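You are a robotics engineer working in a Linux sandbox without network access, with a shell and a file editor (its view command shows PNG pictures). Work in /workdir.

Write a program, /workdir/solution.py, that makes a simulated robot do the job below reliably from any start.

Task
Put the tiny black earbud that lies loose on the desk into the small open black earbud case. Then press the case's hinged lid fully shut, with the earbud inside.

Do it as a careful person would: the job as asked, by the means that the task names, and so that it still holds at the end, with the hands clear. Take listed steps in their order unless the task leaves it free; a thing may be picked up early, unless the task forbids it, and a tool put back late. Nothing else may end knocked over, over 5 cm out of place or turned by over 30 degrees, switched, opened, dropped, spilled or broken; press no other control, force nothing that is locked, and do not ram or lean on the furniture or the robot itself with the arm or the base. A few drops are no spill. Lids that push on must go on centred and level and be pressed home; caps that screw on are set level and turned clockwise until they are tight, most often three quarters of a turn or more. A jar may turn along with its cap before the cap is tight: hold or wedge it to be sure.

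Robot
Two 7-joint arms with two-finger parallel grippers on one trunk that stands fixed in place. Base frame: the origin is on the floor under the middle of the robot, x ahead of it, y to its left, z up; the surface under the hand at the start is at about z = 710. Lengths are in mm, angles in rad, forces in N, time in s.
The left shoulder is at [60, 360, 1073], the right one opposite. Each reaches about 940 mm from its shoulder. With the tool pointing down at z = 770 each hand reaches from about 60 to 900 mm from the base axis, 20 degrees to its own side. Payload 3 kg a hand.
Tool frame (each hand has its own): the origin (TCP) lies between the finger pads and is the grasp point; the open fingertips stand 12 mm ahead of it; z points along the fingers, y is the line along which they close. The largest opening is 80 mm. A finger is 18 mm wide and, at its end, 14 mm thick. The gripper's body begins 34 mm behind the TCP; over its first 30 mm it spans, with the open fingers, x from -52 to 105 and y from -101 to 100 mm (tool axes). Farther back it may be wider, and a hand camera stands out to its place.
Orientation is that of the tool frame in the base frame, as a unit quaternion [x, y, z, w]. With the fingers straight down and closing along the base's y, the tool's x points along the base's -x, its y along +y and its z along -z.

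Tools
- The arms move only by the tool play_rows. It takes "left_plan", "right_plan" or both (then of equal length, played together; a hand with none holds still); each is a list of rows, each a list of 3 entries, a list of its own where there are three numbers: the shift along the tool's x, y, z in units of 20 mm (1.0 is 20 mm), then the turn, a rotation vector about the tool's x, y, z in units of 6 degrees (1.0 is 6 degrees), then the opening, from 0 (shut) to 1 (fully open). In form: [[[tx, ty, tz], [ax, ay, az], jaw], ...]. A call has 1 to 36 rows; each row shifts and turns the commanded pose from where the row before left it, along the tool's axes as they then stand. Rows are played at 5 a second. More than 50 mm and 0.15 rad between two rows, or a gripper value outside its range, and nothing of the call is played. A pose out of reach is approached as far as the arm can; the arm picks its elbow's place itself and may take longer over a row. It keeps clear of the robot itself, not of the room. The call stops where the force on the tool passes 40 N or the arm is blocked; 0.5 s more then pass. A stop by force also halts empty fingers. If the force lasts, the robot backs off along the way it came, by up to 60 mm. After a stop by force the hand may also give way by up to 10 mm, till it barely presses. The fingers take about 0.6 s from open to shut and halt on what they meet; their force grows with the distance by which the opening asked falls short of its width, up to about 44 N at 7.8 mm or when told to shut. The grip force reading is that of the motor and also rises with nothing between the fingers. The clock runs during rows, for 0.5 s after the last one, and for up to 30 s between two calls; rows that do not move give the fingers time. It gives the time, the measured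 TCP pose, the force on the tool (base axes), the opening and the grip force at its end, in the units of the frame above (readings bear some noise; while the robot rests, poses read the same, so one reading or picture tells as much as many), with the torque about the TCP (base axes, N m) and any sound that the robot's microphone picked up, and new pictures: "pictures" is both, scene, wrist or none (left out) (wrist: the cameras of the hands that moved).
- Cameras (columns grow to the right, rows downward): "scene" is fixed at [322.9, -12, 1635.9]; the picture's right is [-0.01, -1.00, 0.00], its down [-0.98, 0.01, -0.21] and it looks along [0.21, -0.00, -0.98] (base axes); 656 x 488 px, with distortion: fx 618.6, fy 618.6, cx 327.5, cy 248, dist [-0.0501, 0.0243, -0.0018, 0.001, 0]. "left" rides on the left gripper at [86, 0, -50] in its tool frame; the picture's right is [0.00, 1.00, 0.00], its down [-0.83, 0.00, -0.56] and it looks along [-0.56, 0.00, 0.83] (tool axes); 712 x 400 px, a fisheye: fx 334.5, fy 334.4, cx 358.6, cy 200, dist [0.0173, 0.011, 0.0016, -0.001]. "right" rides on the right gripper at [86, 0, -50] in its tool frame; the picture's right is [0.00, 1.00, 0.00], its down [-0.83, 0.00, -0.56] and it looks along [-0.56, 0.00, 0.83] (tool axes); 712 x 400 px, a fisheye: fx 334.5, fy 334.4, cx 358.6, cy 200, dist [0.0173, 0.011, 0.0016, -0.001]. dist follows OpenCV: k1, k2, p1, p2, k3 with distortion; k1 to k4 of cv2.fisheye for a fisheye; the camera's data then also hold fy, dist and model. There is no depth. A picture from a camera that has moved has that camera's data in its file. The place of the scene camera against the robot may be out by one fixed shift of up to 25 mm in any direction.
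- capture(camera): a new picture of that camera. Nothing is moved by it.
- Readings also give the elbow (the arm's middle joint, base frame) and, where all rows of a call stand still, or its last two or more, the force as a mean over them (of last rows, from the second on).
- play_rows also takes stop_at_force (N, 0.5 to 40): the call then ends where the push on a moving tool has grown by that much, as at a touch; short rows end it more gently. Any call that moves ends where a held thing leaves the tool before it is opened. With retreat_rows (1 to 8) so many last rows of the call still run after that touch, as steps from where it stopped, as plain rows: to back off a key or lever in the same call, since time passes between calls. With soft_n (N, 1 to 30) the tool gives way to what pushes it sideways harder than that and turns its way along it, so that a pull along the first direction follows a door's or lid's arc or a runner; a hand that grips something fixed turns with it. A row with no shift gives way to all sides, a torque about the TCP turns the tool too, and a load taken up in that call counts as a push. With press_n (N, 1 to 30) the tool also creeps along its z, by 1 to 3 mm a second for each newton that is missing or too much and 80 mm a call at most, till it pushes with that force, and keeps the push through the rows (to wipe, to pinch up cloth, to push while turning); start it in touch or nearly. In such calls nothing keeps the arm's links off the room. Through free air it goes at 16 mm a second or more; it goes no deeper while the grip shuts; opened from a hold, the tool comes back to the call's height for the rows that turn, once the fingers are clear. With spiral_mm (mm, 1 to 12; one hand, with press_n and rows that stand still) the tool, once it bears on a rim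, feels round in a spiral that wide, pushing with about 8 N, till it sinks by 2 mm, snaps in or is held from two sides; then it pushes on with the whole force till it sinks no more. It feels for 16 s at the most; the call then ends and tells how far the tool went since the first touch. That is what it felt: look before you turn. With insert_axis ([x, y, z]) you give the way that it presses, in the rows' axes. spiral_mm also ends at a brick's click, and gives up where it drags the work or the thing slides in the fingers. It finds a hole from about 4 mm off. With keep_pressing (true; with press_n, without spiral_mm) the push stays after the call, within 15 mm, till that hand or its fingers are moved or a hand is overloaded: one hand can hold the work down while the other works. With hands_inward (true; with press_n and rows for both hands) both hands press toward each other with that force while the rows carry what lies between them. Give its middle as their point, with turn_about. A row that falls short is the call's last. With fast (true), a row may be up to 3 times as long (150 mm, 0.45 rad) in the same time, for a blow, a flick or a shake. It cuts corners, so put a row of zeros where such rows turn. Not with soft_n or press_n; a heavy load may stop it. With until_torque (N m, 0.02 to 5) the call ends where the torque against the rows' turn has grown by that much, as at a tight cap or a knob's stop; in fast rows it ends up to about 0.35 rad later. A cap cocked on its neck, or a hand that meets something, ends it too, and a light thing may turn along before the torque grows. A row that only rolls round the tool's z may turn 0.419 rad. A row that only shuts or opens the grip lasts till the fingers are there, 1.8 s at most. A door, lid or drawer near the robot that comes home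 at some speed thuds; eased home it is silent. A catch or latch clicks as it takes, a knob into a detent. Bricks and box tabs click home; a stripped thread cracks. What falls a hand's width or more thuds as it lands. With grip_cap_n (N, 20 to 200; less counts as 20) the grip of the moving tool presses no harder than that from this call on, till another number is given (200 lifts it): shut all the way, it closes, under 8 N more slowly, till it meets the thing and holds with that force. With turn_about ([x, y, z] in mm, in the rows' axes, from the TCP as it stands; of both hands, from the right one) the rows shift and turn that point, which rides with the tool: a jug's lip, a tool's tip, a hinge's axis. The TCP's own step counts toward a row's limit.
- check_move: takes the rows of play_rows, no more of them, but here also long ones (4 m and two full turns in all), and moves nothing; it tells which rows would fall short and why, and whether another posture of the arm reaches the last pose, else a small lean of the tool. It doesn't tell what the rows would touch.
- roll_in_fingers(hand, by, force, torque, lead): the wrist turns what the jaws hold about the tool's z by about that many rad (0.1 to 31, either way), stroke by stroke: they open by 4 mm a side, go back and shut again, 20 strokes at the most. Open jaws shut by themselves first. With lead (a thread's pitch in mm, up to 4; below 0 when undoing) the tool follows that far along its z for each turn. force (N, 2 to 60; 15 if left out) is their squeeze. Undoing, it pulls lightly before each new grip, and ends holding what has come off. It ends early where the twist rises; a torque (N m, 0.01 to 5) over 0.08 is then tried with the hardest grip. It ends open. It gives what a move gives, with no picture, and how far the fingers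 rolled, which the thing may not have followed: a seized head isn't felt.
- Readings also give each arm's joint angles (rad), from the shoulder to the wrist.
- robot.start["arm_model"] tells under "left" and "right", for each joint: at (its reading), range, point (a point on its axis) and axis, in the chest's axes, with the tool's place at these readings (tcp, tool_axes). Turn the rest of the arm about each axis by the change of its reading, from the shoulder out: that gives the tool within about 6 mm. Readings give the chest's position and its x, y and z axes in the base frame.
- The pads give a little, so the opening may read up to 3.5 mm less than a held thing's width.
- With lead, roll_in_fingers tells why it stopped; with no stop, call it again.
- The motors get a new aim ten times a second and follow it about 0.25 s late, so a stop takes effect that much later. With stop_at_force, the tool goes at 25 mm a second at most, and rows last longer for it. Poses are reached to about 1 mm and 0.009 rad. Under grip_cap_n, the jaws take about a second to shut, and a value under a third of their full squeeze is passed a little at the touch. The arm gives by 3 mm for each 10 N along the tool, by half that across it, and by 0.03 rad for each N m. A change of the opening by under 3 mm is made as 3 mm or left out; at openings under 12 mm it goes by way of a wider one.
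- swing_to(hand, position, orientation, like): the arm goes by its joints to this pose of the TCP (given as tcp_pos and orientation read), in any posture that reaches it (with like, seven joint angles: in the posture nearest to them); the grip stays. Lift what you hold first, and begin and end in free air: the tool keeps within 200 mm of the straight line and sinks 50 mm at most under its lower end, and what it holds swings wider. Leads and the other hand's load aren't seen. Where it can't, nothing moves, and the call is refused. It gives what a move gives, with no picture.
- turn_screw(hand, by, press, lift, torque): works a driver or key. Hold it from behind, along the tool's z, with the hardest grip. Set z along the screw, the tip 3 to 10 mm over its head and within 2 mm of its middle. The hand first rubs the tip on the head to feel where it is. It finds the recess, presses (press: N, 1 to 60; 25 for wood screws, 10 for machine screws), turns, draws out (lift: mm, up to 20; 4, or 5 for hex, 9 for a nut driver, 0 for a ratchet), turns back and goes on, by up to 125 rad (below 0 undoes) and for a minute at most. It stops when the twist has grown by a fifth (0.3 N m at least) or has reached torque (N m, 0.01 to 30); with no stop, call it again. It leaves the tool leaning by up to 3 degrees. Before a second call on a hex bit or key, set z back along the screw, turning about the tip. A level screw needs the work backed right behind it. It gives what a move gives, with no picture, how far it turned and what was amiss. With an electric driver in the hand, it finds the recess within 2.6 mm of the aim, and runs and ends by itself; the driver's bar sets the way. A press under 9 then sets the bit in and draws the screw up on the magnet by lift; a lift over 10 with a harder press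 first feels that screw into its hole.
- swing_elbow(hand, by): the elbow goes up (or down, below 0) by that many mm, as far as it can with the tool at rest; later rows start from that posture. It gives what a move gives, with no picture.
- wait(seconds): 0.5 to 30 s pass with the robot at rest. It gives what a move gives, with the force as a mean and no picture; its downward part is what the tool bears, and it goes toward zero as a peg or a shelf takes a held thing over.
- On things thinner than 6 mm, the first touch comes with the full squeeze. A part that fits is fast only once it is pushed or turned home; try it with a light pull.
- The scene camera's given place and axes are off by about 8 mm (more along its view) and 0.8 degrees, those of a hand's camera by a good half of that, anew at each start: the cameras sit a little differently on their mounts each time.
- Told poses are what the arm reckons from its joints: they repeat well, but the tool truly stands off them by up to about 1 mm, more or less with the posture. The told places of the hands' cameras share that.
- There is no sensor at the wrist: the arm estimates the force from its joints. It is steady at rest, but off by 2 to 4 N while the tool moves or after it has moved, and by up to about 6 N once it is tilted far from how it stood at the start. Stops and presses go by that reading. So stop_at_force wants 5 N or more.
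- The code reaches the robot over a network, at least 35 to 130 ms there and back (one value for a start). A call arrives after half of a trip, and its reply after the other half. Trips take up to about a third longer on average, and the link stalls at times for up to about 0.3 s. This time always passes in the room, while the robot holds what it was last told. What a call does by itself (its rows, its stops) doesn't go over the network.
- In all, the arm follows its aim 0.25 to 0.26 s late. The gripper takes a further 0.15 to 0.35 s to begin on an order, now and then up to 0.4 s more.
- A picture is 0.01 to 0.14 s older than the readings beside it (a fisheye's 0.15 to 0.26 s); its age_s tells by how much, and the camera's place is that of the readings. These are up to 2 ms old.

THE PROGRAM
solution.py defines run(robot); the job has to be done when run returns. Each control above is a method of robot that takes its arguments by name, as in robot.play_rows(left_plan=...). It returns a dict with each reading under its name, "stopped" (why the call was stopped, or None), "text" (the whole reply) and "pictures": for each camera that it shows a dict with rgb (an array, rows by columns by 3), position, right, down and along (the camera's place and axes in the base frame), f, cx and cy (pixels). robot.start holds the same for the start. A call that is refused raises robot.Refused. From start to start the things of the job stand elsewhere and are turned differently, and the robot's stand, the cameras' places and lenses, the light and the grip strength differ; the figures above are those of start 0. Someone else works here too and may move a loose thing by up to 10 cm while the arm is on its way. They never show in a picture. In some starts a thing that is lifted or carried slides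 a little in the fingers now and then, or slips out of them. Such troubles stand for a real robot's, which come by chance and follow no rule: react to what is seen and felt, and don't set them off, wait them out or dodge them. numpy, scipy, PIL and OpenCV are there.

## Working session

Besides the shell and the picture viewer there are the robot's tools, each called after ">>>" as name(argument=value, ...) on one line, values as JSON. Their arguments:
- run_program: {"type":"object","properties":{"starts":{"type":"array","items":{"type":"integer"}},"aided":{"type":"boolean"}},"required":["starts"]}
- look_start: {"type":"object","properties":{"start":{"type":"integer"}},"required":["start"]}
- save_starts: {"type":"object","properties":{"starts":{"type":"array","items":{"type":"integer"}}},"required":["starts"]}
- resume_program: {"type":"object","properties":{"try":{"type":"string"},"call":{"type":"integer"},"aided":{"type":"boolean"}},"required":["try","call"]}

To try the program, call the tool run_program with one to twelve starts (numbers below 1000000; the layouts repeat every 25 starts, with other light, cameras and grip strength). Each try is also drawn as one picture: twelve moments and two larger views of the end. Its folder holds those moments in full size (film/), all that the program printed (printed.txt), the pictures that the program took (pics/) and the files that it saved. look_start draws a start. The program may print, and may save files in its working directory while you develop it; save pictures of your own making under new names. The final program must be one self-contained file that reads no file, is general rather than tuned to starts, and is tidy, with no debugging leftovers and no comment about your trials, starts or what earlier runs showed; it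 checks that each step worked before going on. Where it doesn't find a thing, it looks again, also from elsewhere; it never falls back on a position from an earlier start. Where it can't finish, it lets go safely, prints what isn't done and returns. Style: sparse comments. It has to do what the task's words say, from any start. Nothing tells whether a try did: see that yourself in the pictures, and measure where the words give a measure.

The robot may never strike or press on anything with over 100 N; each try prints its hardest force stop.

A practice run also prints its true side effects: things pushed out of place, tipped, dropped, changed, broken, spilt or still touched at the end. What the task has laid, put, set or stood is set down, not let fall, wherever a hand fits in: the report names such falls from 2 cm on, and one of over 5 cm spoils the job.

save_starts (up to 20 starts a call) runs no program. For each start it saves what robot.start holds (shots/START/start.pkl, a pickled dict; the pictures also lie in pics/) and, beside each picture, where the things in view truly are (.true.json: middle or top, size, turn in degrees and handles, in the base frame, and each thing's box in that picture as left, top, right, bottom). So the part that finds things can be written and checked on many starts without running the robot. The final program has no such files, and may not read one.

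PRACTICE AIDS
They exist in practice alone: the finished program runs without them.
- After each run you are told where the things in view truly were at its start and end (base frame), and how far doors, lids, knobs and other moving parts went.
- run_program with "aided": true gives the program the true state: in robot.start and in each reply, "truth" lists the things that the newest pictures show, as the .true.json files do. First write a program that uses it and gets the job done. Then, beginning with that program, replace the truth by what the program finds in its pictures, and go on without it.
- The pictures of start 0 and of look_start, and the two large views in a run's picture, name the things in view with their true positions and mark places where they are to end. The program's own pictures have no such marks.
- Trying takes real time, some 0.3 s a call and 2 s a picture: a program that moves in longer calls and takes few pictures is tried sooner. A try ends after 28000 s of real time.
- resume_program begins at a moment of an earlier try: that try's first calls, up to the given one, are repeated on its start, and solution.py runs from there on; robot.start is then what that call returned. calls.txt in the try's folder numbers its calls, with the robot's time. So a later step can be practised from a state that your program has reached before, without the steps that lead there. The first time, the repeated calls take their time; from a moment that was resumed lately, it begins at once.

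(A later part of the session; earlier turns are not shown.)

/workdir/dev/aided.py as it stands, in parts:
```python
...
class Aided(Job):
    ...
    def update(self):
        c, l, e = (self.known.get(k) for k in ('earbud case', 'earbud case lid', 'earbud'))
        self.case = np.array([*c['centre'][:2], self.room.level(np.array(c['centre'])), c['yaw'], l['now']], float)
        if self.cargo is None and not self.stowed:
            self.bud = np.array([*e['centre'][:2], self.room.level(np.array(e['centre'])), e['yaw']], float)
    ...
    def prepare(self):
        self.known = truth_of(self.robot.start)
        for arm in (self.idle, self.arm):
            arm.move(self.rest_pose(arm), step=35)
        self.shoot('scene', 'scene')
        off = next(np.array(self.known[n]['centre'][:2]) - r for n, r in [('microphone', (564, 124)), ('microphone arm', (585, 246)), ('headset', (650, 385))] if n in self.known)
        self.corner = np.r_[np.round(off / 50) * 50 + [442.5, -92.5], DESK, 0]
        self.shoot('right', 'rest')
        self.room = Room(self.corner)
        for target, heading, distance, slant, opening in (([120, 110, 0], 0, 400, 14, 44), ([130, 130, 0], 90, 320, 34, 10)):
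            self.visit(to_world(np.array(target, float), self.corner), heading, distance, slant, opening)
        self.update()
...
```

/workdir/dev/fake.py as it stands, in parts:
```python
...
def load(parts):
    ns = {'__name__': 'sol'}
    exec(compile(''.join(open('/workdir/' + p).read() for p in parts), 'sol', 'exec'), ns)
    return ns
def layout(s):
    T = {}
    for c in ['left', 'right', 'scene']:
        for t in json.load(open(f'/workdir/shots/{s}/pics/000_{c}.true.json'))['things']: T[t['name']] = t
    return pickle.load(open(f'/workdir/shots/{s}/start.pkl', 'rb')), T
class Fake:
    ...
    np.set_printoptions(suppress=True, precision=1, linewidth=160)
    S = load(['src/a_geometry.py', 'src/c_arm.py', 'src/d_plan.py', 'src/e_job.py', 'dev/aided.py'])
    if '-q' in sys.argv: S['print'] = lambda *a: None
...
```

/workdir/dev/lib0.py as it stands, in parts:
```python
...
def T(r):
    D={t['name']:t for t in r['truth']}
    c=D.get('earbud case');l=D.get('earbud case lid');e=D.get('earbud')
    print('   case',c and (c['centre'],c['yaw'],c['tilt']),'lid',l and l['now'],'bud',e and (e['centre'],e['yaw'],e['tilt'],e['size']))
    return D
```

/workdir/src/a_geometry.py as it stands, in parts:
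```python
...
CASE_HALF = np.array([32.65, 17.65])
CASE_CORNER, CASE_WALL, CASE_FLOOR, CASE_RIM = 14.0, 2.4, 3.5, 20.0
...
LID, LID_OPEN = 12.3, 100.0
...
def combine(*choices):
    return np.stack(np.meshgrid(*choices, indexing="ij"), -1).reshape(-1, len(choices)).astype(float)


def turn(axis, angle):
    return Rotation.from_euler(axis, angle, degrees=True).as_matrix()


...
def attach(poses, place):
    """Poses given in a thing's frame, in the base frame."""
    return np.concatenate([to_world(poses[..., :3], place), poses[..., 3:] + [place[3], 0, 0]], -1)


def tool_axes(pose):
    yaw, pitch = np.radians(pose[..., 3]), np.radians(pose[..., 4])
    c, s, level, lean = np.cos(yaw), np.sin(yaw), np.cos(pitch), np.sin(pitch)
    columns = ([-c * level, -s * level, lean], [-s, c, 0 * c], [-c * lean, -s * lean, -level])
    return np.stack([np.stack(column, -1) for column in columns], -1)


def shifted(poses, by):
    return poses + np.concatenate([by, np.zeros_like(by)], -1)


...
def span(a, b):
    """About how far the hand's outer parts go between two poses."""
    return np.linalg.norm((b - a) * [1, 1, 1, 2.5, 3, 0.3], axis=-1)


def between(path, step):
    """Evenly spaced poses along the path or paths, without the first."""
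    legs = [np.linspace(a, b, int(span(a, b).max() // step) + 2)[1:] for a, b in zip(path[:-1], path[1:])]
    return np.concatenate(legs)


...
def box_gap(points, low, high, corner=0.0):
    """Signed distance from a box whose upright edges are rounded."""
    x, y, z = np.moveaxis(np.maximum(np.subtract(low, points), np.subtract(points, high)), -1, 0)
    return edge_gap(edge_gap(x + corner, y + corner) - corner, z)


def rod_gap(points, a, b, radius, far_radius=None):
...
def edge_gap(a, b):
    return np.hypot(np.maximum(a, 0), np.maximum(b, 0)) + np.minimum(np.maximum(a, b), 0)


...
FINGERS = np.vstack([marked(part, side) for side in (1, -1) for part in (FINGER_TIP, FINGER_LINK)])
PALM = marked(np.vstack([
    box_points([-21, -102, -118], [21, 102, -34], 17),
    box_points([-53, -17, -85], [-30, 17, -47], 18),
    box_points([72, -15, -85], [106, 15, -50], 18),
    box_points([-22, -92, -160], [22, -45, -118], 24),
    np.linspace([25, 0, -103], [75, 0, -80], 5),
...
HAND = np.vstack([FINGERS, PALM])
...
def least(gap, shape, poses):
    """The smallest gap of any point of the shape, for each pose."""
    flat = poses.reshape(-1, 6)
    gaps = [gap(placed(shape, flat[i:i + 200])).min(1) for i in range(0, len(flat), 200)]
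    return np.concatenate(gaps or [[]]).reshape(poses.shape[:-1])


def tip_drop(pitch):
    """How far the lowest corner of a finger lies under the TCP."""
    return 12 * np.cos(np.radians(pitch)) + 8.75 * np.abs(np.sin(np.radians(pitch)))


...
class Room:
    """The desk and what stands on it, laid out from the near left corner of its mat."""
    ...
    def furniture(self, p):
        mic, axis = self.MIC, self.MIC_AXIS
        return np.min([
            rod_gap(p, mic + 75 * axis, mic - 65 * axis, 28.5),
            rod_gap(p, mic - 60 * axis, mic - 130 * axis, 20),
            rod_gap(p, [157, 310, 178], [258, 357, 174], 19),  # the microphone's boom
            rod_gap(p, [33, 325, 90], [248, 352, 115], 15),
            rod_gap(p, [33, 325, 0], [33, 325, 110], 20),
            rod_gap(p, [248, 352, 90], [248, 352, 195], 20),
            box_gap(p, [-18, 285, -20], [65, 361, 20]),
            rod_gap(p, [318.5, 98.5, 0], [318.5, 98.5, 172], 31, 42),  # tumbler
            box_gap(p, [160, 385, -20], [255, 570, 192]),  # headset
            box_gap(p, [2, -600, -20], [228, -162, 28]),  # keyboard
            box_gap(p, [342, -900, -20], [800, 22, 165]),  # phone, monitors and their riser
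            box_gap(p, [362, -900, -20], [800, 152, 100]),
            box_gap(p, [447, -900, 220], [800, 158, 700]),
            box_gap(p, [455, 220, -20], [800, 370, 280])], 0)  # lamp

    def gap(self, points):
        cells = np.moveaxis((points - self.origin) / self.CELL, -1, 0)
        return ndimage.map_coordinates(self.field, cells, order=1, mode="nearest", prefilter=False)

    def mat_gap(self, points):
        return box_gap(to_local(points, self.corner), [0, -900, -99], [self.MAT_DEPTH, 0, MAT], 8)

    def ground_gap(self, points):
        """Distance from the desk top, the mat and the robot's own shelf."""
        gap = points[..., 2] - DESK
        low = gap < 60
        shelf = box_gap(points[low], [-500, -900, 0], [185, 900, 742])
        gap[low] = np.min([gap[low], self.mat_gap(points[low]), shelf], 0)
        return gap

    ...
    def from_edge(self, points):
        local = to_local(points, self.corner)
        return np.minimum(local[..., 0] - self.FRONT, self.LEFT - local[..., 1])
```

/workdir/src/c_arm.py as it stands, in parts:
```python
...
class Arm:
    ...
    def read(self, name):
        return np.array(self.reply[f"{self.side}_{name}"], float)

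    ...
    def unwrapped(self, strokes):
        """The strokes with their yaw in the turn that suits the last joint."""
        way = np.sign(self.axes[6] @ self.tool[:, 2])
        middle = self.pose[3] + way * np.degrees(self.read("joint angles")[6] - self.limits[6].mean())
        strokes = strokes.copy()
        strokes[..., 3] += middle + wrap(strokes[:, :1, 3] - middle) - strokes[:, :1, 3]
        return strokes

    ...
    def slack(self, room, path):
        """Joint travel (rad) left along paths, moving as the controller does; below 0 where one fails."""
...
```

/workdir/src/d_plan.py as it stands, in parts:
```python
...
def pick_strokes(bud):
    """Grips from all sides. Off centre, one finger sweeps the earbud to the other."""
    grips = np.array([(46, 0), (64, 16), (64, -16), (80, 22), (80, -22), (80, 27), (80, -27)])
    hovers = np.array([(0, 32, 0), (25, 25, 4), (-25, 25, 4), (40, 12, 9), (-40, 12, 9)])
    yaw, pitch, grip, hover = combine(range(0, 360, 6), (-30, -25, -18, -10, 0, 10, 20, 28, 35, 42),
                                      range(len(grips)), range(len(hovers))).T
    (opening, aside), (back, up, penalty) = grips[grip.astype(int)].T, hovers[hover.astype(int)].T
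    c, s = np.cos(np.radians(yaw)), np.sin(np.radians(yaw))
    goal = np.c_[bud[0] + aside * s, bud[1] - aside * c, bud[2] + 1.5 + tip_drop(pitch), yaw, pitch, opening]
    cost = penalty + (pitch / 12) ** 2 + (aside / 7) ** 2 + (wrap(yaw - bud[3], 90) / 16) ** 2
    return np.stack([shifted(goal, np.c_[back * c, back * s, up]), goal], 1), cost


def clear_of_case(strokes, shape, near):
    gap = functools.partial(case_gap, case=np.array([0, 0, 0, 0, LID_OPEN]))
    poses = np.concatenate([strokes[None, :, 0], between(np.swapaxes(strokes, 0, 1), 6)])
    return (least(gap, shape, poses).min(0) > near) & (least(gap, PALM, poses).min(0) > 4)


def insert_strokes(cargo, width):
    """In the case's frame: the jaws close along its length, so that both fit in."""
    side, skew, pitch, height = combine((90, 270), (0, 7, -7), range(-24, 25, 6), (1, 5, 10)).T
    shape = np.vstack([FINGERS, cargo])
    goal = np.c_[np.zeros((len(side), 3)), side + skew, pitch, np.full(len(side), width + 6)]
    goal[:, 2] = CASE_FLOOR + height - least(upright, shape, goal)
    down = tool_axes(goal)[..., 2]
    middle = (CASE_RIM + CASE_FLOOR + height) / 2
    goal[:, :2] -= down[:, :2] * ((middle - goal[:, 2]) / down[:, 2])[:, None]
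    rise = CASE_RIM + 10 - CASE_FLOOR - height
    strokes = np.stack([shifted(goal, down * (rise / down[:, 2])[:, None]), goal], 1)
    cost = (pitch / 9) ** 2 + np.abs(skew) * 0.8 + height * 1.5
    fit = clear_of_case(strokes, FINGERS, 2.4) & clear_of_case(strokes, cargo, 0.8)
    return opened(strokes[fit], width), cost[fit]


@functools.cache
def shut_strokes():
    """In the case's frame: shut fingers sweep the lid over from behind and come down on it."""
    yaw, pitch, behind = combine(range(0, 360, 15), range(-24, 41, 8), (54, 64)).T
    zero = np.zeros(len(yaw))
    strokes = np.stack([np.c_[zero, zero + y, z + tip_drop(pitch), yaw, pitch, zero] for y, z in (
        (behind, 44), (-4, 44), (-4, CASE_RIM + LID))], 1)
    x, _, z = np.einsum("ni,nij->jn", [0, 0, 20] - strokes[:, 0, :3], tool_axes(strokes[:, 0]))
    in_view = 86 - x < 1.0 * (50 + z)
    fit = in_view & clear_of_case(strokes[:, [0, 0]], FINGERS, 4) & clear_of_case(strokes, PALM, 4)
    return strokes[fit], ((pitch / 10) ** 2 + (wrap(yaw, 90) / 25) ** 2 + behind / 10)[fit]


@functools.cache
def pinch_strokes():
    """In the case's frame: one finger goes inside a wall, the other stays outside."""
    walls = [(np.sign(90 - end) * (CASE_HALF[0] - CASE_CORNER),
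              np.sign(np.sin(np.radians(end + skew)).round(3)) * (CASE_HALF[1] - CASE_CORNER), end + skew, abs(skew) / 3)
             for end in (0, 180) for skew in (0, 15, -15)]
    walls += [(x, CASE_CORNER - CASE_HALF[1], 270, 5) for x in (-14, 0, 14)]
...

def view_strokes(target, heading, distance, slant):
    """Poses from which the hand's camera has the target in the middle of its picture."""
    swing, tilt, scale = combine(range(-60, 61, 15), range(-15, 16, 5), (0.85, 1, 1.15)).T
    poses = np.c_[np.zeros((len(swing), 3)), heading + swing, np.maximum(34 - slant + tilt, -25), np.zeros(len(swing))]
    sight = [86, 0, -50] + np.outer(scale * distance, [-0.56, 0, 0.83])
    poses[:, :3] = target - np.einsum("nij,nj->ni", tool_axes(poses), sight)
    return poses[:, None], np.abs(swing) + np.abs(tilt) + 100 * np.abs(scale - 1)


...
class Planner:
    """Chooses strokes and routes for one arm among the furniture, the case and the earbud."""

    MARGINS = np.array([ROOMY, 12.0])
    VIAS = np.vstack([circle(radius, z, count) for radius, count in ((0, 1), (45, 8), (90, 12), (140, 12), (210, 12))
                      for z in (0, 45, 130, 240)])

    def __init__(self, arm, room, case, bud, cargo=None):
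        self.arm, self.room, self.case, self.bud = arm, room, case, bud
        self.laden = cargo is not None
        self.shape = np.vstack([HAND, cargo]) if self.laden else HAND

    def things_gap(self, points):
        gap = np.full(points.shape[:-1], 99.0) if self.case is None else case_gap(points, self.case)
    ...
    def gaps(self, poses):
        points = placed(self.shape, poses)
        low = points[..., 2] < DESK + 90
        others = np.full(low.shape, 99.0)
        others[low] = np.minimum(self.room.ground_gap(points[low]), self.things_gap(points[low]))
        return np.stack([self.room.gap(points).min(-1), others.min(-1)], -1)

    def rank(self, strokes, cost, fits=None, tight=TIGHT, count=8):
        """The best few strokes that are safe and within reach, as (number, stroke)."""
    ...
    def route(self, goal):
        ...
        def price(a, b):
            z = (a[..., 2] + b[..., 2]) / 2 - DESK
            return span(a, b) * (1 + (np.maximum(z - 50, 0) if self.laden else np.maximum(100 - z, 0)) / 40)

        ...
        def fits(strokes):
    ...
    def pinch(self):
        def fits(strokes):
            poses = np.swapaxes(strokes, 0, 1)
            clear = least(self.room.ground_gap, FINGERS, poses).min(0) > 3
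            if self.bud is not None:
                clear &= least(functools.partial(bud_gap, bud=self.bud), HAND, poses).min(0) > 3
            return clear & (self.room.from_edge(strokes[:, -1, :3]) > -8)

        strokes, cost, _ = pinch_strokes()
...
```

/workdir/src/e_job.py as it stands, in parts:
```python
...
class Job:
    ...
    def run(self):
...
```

```bash
cd /workdir; python - <<'E'
import re
s=open('src/a_geometry.py').read()
s=s.replace("""            rod_gap(p, mic + 75 * axis, mic - 65 * axis, 28.5),
""","""            rod_gap(p, mic + 75 * axis, mic + 63 * axis, 21, 28),
            rod_gap(p, mic + 63 * axis, mic - 65 * axis, 28),
""")
s=s.replace("""        shelf = box_gap(points[low], [-500, -900, 0], [185, 900, 742])
        gap[low] = np.min([gap[low], self.mat_gap(points[low]), shelf], 0)
""","""        desk = edge_gap(gap[low], -3 - self.from_edge(points[low]))
        shelf = box_gap(points[low], [-500, -900, 0], [185, 900, 742])
        gap[low] = np.min([desk, self.mat_gap(points[low]), shelf], 0)
""")
open('src/a_geometry.py','w').write(s)
E
cat > dev/t3.py <<'E'
from fake import *
np.set_printoptions(suppress=True, precision=1, linewidth=160)
S = load(['src/a_geometry.py', 'src/c_arm.py', 'src/d_plan.py']); globals().update({k:v for k,v in S.items() if k[0]!='_'})
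room=Room(np.array([442.5,-92.5,710,0])); gap=functools.partial(case_gap, case=np.array([0, 0, 0, 0, LID_OPEN]))
# one finger inside the cavity, any heading
yaw,pitch,u,v,side,depth=combine(range(0,360,10),range(-66,49,6),range(-20,21,5),(-8,-4,0,4,8),(1,-1),(5,)).T
P=np.c_[0*u,0*u,20-depth+tip_drop(pitch),yaw,pitch,0*u+80]
tip=np.c_[-np.clip(pitch/25,-1,1)*6,side*47,0*u+12]
P[:,:2]=np.c_[u,v]-np.einsum('nij,nj->ni',tool_axes(P),tip)[:,:2]
ok=least(gap,FINGERS,P)>2; P=P[ok]; side=side[ok]; u=u[ok]; v=v[ok]; ok=least(gap,PALM,P)>4; P=P[ok]; side=side[ok]; u=u[ok]; v=v[ok]; print(len(P))
pickle.dump((P,side,u,v),open('/tmp/hook.pkl','wb'))
def best(A):
    g=least(room.gap,HAND[::9],A); o=np.argsort(-g); out=[]
    for k in range(0,len(o),400):
        j=o[k:k+400]
        if out and max(out)[0]>g[j[0]]: break
        j=j[least(room.ground_gap,PALM,A[j])>6]
        out+=list(zip(least(room.gap,HAND,A[j]),j))
    return sorted(out)[::-1]
for case in [(518,112,710,79,100),(525,127,710,-171,100),(528,112,710,-113,100),(545,70,710,139,100),(520,61,710,-79,100)]:
    A=attach(P,np.array(case,float)); print(case); b=best(A)
    for g,i in b[:3]: print('  %.1f'%g,A[i],P[i,3],u[i],v[i])
    m=np.flatnonzero(P[:,4]>-37); g,i=best(A[m])[0]; i=m[i]; print('  small pitch %.1f'%g,A[i],P[i,3],u[i],v[i])
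E
cd dev; time python t3.py
```

```text
10060
(518, 112, 710, 79, 100)
  30.7 [472.3 117.3 739.5 239.   48.   80. ] 160.0 -15.0 0.0
  30.0 [476.3 116.5 739.5 239.   48.   80. ] 160.0 -15.0 -4.0
  27.6 [473.3 122.2 739.5 239.   48.   80. ] 160.0 -10.0 0.0
  small pitch 30.7 [472.3 117.3 739.5 239.   48.   80. ] 160.0 -15.0 0.0
(525, 127, 710, -171, 100)
  23.4 [505.1  73.8 739.5  -1.  -48.   80. ] 170.0 15.0 4.0
  23.3 [498.3  75.2 739.8 -11.  -42.   80. ] 160.0 15.0 4.0
  21.6 [497.7  79.2 739.8 -11.  -42.   80. ] 160.0 15.0 0.0
  small pitch 18.2 [473.3  98.7 739.5 -51.  -24.   80. ] 120.0 15.0 -4.0
(528, 112, 710, -113, 100)
  31.5 [496.1  52.7 739.1 -23.  -54.   80. ] 90.0 20.0 0.0
  28.9 [476.4 121.2 739.5 237.   48.   80. ] 350.0 15.0 -4.0
  28.6 [498.1  57.3 739.1 -23.  -54.   80. ] 90.0 15.0 0.0
  small pitch 28.9 [476.4 121.2 739.5 237.   48.   80. ] 350.0 15.0 -4.0
(545, 70, 710, 139, 100)
  23.8 [524.5  20.2 739.9 139.  -36.   80. ] 0.0 -15.0 4.0
  23.5 [531.4  15.7 739.9 149.  -36.   80. ] 10.0 -15.0 4.0
  23.4 [538.9  12.5 739.9 159.  -36.   80. ] 20.0 -15.0 4.0
  small pitch 23.8 [524.5  20.2 739.9 139.  -36.   80. ] 0.0 -15.0 4.0
(520, 61, 710, -79, 100)
  48.2 [513.9   3.3 739.5   1.  -48.   80. ] 80.0 10.0 -4.0
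  48.1 [500.8   8.8 739.1 -19.  -54.   80. ] 60.0 10.0 0.0
  47.6 [518.8  -0.8 739.5   1.  -48.   80. ] 80.0 15.0 0.0
  small pitch 42.5 [511.6  -4.3 739.5 171.   48.   80. ] 250.0 20.0 0.0
real	0m6.415s
user	0m6.200s
sys	0m0.209s
```

```bash
cd /workdir; python - <<'E'
import re
s=open('src/d_plan.py').read()
a=s.index('def clear_of_case'); b=s.index('def insert_strokes')
s=s[:a]+'''def clear_of_case(strokes, shape, near, case=(0, 0, 0, 0, LID_OPEN)):
    """Which strokes keep the shape that far from the case, and the palm a little farther."""
    gap = functools.partial(case_gap, case=np.array(case, float))
    clear = np.ones(len(strokes), bool)
    for poses in [*between(np.swapaxes(strokes, 0, 1), 7)[::-1], strokes[:, 0]]:
        for part, margin in ((shape, near), (PALM, 4)):
            clear[clear] = least(gap, part, poses[clear]) > margin
    return clear


'''+s[b:]
a=s.index('@functools.cache\ndef pinch_strokes'); b=s.index('def view_strokes')
s=s[:a]+'''@functools.cache
def pinch_strokes():
    """In the case's frame: a finger goes inside a wall and draws it to the other. Also gives that shift."""
    x, y = CASE_HALF - CASE_CORNER
    walls = [(x, 0, 0), (x, y, 15), (x, -y, -20), (x, -y, -45), (15, -y, -90), (8, -y, -90)]
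    walls += [(-u, v, 180 - normal) for u, v, normal in walls] + [(0, -y, -90)]
    wall, skew, side, pitch, opening, depth, inset, slant = combine(
        range(len(walls)), range(-20, 21, 10), (90, -90), range(-54, 49, 6), (28, 80), (10, 5.5), (6, 9), (0, 1)).T
    u, v, normal = np.array(walls)[wall.astype(int)].T
    draw = heading(normal + skew) * (opening / 2 - inset)[:, None]
    spot = np.c_[u, v] + heading(normal) * (CASE_CORNER - CASE_WALL / 2) + draw
    goal = np.c_[spot, CASE_RIM - depth + tip_drop(pitch), normal + skew + side, pitch, opening]
    down = tool_axes(goal)[..., 2] * np.c_[slant, slant, np.ones(len(slant))]
    strokes = np.stack([shifted(goal, down * ((depth + 7) / down[:, 2])[:, None]), goal], 1)
    cost = (pitch / 12) ** 2 + (skew / 5) ** 2 + np.abs(v) + opening / 16 - depth - inset / 3 + 15
    return strokes, cost, draw


'''+s[b:]
s=s.replace('''def view_strokes(target, heading, distance, slant):''','''def view_strokes(target, yaw, distance, slant):''').replace("3)), heading + swing","3)), yaw + swing")
s=s.replace('''    c, s = np.cos(np.radians(yaw)), np.sin(np.radians(yaw))
    goal = np.c_[bud[0] + aside * s, bud[1] - aside * c, bud[2]''','''    goal = np.c_[bud[:2] + heading(yaw - 90) * aside[:, None], bud[2]''').replace("np.c_[back * c, back * s, up]","np.c_[heading(yaw) * back[:, None], up]")
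s=s.replace("(-30, -25, -18, -10, 0, 10, 20, 28, 35, 42)","(-50, -40, -30, -25, -18, -10, 0, 10, 20, 28, 35, 41, 46)")
s=s.replace("""            return clear & (self.room.from_edge(strokes[:, -1, :3]) > -8)
""","""            clear[clear] = clear_of_case(strokes[clear], FINGERS, 2, self.case)
            return clear & (self.room.from_edge(strokes[:, -1, :3]) > 0)
""")
s=s.replace("(np.maximum(z - 50, 0) if self.laden else np.maximum(100 - z, 0)) / 40)","(np.maximum(z - 50, 0) / 8 if self.laden else np.maximum(100 - z, 0) / 40))")
s=s.replace("for z in (0, 45, 130, 240)])","for z in (0, 15, 50, 130, 240)])")
open('src/d_plan.py','w').write(s)
s=open('src/a_geometry.py').read()
s=s.replace('''def turn(axis''','''def heading(angle):
    return np.stack([np.cos(np.radians(angle)), np.sin(np.radians(angle))], -1)


def turn(axis''')
s=s.replace("int(span(a, b).max() // step)","int(span(a, b).max(initial=0) // step)")
open('src/a_geometry.py','w').write(s)
s=open('dev/aided.py').read()
s=s.replace("('headset', (650, 385))]","('headset', (650, 385)), ('left ctrl key', (556, -296))]")
open('dev/aided.py','w').write(s)
s=open('dev/fake.py').read()
s=s.replace("    return pickle.load","""    if 'microphone' not in T:
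        o = {9: (-100, 0)}.get(s % 25)
        if o: T['microphone'] = dict(name='microphone', centre=np.array([564 + o[0], 124 + o[1], 860]))
    return pickle.load""")
open('dev/fake.py','w').write(s)
E
(python dev/fake.py -q $(seq 0 12) > /tmp/o1 2>&1 &  python dev/fake.py -q $(seq 13 24) >/tmp/o2 2>&1; wait); cat /tmp/o1 /tmp/o2
```

```text
0 no safe way to put the earbud in room 24.5 joint 0.36 rows 99 carry z 756 case moved [0. 0.] 0 t 3
1 no safe way to put the earbud in room 8.5 joint 0.35 rows 175 carry z 757 case moved [ -24.1 -113.3] 15 t 9
2 no safe way to put the earbud in room 22.3 joint 0.11 rows 169 carry z 751 case moved [-14.1 -52.4] -30 t 10
3 ok room 19.1 joint 0.29 rows 284 carry z 804 case moved [  0.1 -52.5] 0 t 4
4 ok room 24.1 joint 0.11 rows 299 carry z 995 case moved [-14.5 -37.5] 15 t 8
5 no safe way to take hold of the case room 135.5 joint 0.34 rows 56 carry z 0 case moved [0. 0.] 0 t 9
6 no better place for the case room 22.6 joint 0.36 rows 83 carry z 0 case moved [-7.2 -2.1] 0 t 3
7 no safe way to grip the earbud room 77.1 joint 0.35 rows 54 carry z 0 case moved [0. 0.] 0 t 5
8 no safe way to take hold of the case room 94.4 joint 0.36 rows 51 carry z 0 case moved [0. 0.] 0 t 4
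9 ok room 20.3 joint 0.33 rows 275 carry z 808 case moved [  6.9 -18.1] 0 t 12
10 ok room 17.7 joint 0.29 rows 262 carry z 768 case moved [  8.8 -55.8] -15 t 4
11 ok room 14.1 joint 0.35 rows 320 carry z 769 case moved [ -31.7 -145.9] 90 t 11
12 ok room 17.5 joint 0.35 rows 196 carry z 769 case moved [0. 0.] 0 t 3
13 ok room 12.6 joint 0.25 rows 222 carry z 773 case moved [0. 0.] 0 t 3
Traceback (most recent call last):
  File "/workdir/dev/fake.py", line 51, in <module>
    try: job.run()
         ~~~~~~~^^
  File "sol", line 704, in run
  File "sol", line 626, in travel
TypeError: sol.Arm.move() argument after * must be an iterable, not NoneType
```

```bash
cd /workdir; cat > dev/t4.py <<'E'
from fake import *
np.set_printoptions(suppress=True, precision=1, linewidth=160)
S = load(['src/a_geometry.py', 'src/c_arm.py', 'src/d_plan.py', 'src/e_job.py', 'dev/aided.py']); globals().update({k:v for k,v in S.items() if k[0]!='_' and k!='run'})
S['print']=lambda *a:None
old=Planner.choose
def choose(self,what,strokes,cost,fits=None):
    t=time.time()
    try: r=old(self,what,strokes,cost,fits); print(' ',what,len(strokes),'->',r[1][-1],self.gaps(r[1]).min(0),'route',r[0][:-1,:5].tolist().__len__() and r[0][:-1,:5][[0,1]].ravel(),'%.1fs'%(time.time()-t)); return r
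    except OutOfReach:
        R=self.rank(strokes,cost,fits); print(' FAIL',what,len(strokes),'ranked',len(R),'from',self.arm.pose,self.gaps(self.arm.pose))
        for n,s in R[:3]: print('    ',s[0],s[-1],self.gaps(s).ravel())
        if not R and len(strokes):
            st=self.arm.unwrapped(strokes); g=least(self.room.gap,self.shape,st[:,-1]); o=np.argsort(-g)[:1500]; f=fits(st[o]) if fits else np.ones(len(o),bool); o=o[f]
            gg=least(self.room.gap,self.shape,st[o]).min(1); gr=least(self.room.ground_gap,PALM,st[o]).min(1); o=o[gr>6][np.argsort(-gg[gr>6])][:6]
            for i in o: print('    ',st[i,0],st[i,-1],self.gaps(st[i]).ravel(),self.arm.slack(self.room,st[i][:,None]))
        raise
Planner.choose=choose
for s in map(int,sys.argv[1:]):
    st,T=layout(s); r=Fake(S,st,T); job=Aided(r); print(s)
    try: job.run()
    except Exception as e: print(' !',repr(e),job.arm.pose,job.case,job.bud)
E
cd dev; python t4.py 0 5 6 7 8 14
```

```text
0
  look 189 -> [ 529.3   17.5 1022.2    0.    20.    44. ] [134.2  99. ] route [ 390.  -300.  1080.     0.     0.   529.3   17.5 1022.2    0.    20. ] 0.1s
  look 189 -> [572.5 -55.7 925.6  90.    0.   10. ] [94.4 99. ] route [ 529.3   17.5 1022.2    0.    20.   572.5  -55.7  925.6   90.     0. ] 0.1s
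  grip the earbud 27300 -> [641.   -9.  723.5 -12.    0.   46. ] [24.5  1.5] route [572.5 -55.7 925.6  90.    0.  609.2 -40.8 885.5 -12.    0. ] 0.2s
  grip the earbud 27300 -> [641.   -9.  723.5 -12.    0.   46. ] [24.5  1.5] route [641.   -9.  755.5 -12.    0.  641.   -9.  755.5 -12.    0. ] 0.2s
 FAIL put the earbud in 8 ranked 2 from [641.   -9.  755.5 -12.    0.   17. ] [24.5 30. ]
     [556.9 -17.  754.2  43.   -6.   17. ] [558.2 -15.8 737.7  43.   -6.   17. ] [14.6  8.4 14.5  4.5]
     [556.9 -17.  754.2 223.    6.   17. ] [558.2 -15.8 737.7 223.    6.   17. ] [14.6  8.4 14.5  4.5]
 ! OutOfReach('no safe way to put the earbud in') [641.   -9.  755.5 -12.    0.   17. ] [559. -15. 710. 133. 100.] None
5
  look 189 -> [ 725.3  -19.3 1055.5   15.     5.    44. ] [207.6  99. ] route [ 390.  -300.  1080.     0.     0.   725.3  -19.3 1055.5   15.     5. ] 0.2s
  look 189 -> [ 834.8 -103.4  894.1   75.   -15.    10. ] [140.5  99. ] route [ 725.3  -19.3 1055.5   15.     5.   834.8 -103.4  894.1   75.   -15. ] 0.1s
 FAIL take hold of the case 37440 ranked 0 from [ 834.8 -103.4  894.1   75.   -15.    10. ] [140.5  99. ]
     [837.8 -66.  751.8 -19.   42.   80. ] [837.8 -66.  739.3 -19.   42.   80. ] [52.4  6.7 55.9  3.8] [-1.]
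     [848.4 -69.7 751.8 -19.   42.   80. ] [837.8 -66.  739.3 -19.   42.   80. ] [52.2  7.  55.9  3.8] [-1.]
 ! OutOfReach('no safe way to take hold of the case') [ 834.8 -103.4  894.1   75.   -15.    10. ] [846.  -5. 710. 106. 100.] [822.  67. 710. -27.]
6
  look 189 -> [ 529.3   67.5 1022.2    0.    20.    44. ] [134.2  99. ] route [ 390.  -300.  1080.     0.     0.   529.3   67.5 1022.2    0.    20. ] 0.1s
  look 189 -> [572.5  -5.7 925.6  90.    0.   10. ] [94.4 99. ] route [ 529.3   67.5 1022.2    0.    20.   572.5   -5.7  925.6   90.     0. ] 0.1s
  take hold of the case 37440 -> [441.   62.  734.1 106.  -18.   28. ] [23.3  2.4] route [527.5  -5.7 925.6  90.    0.  442.5  56.6 751.1 106.  -18. ] 0.2s
  take hold of the case 37440 -> [441.   62.  734.1 106.  -18.   28. ] [23.3  2.4] route [442.5  56.6 751.1 106.  -18.  442.5  56.6 751.1 106.  -18. ] 0.2s
 ! OutOfReach('no better place for the case') [441.   62.  734.1 106.  -18.    2.3] [468.8  69.9 710.   16.  100. ] [524.   9. 710.  24.]
7
  look 189 -> [ 529.3   67.5 1022.2    0.    20.    44. ] [134.2  99. ] route [ 390.  -300.  1080.     0.     0.   529.3   67.5 1022.2    0.    20. ] 0.1s
  look 189 -> [572.5  -5.7 925.6  90.    0.   10. ] [94.4 99. ] route [ 529.3   67.5 1022.2    0.    20.   572.5   -5.7  925.6   90.     0. ] 0.1s
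 FAIL grip the earbud 27300 ranked 0 from [572.5  -5.7 925.6  90.    0.   10. ] [94.4 99. ]
     [685.8 141.9 756.8 174.   10.   80. ] [685.8 141.9 724.8 174.   10.   80. ] [22.4 22.2 24.4  1.5] [-1.]
     [683.  137.  756.8 180.   10.   80. ] [683.  137.  724.8 180.   10.   80. ] [25.9 23.8 21.   1.5] [-1.]
     [701.1 135.1 757.6 -42.  -18.   80. ] [701.1 135.1 725.6 -42.  -18.   80. ] [23.7 22.  21.   1.5] [-1.]
     [683.  142.  756.8 180.   10.   80. ] [683.  142.  724.8 180.   10.   80. ] [23.6 22.2 19.9  1.5] [-1.]
     [697.7 131.3 757.6 -42.  -18.   80. ] [697.7 131.3 725.6 -42.  -18.   80. ] [23.8 23.5 19.8  1.5] [-1.]
     [678.6 151.5 749.8 -36.  -10.   80. ] [698.9 136.8 724.8 -36.  -10.   80. ] [20.6 20.4 19.7  1.5] [-1.]
 ! OutOfReach('no safe way to grip the earbud') [572.5  -5.7 925.6  90.    0.   10. ] [ 608.    5.  710. -132.  100.] [683. 115. 710. -28.]
8
  look 189 -> [ 579.3   17.5 1022.2   -0.    20.    44. ] [134.2  99. ] route [ 390.  -300.  1080.     0.     0.   579.3   17.5 1022.2   -0.    20. ] 0.1s
  look 189 -> [622.5 -55.7 925.6  90.    0.   10. ] [94.4 99. ] route [ 579.3   17.5 1022.2   -0.    20.   622.5  -55.7  925.6   90.     0. ] 0.1s
 FAIL take hold of the case 37440 ranked 0 from [622.5 -55.7 925.6  90.    0.   10. ] [94.4 99. ]
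 ! OutOfReach('no safe way to take hold of the case') [622.5 -55.7 925.6  90.    0.   10. ] [595.  70. 710. 139. 100.] [696.  -9. 710. -33.]
14
  look 189 -> [ 279.3  -32.5 1022.2    0.    20.    44. ] [134.2  99. ] route [ 390.  -300.  1080.     0.     0.   279.3  -32.5 1022.2    0.    20. ] 0.1s
  look 189 -> [ 322.5 -105.7  925.6   90.     0.    10. ] [94.4 99. ] route [ 279.3  -32.5 1022.2    0.    20.   322.5 -105.7  925.6   90.     0. ] 0.1s
  take hold of the case 37440 -> [396.5 -28.  736.5 131.    0.   28. ] [22.1  4.8] route [ 322.5 -105.7  925.6   90.     0.   364.7  -59.9  879.   131.     0. ] 1.0s
  take hold of the case 37440 -> [396.5 -28.  736.5 131.    0.   28. ] [22.1  4.8] route [396.5 -28.  749.  131.    0.  396.5 -28.  749.  131.    0. ] 0.3s
  grip the earbud 27300 -> [202.  -49.  723.5 174.    0.   46. ] [33.   1.5] route [313.8 -92.9 879.  161.    0.  202.   -4.  885.5 174.    0. ] 0.8s
  grip the earbud 27300 -> [202.  -49.  723.5 174.    0.   46. ] [33.   1.5] route [202.  -49.  755.5 174.    0.  202.  -49.  755.5 174.    0. ] 0.7s
  put the earbud in 8 -> [364.3 -76.9 737.  251.    0.   17. ] [22.2  5. ] route [ 202.   -49.   755.5  174.     0.   332.5 -108.7  768.5  251.     0. ] 0.1s
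  put the earbud in 8 -> [364.3 -76.9 737.  251.    0.   17. ] [22.2  5. ] route [364.3 -76.9 753.5 251.    0.  364.3 -76.9 753.5 251.    0. ] 0.1s
  shut the lid 137 -> [363.  -80.7 755.4 116.    8.    0. ] [12.2  4.5] route [ 319.3 -154.9  803.5  251.     0.   417.    15.4 1007.1  116.     8. ] 3.1s
  shut the lid 137 -> [363.  -80.7 755.4 131.    8.    0. ] [8.2 4. ] route [385.2 -16.4 817.1 116.    8.  385.2 -16.4 767.1 131.    8. ] 0.8s
  shut the lid 137 -> [363.  -80.7 754.3 131.    0.    0. ] [17.2  4.9] route [385.2 -16.4 767.1 131.    8.  385.2 -16.4 766.  131.    0. ] 0.1s
  shut the lid 137 -> [363.  -80.7 754.3 131.    0.    0. ] [17.2  4.9] route [385.2 -16.4 766.  131.    0.  385.2 -16.4 766.  131.    0. ] 0.1s
 ! TypeError('sol.Arm.move() argument after * must be an iterable, not NoneType') [385.2 -16.4 766.  131.    0.    0. ] [364.3 -76.9 710.  -19.  100. ] None
```

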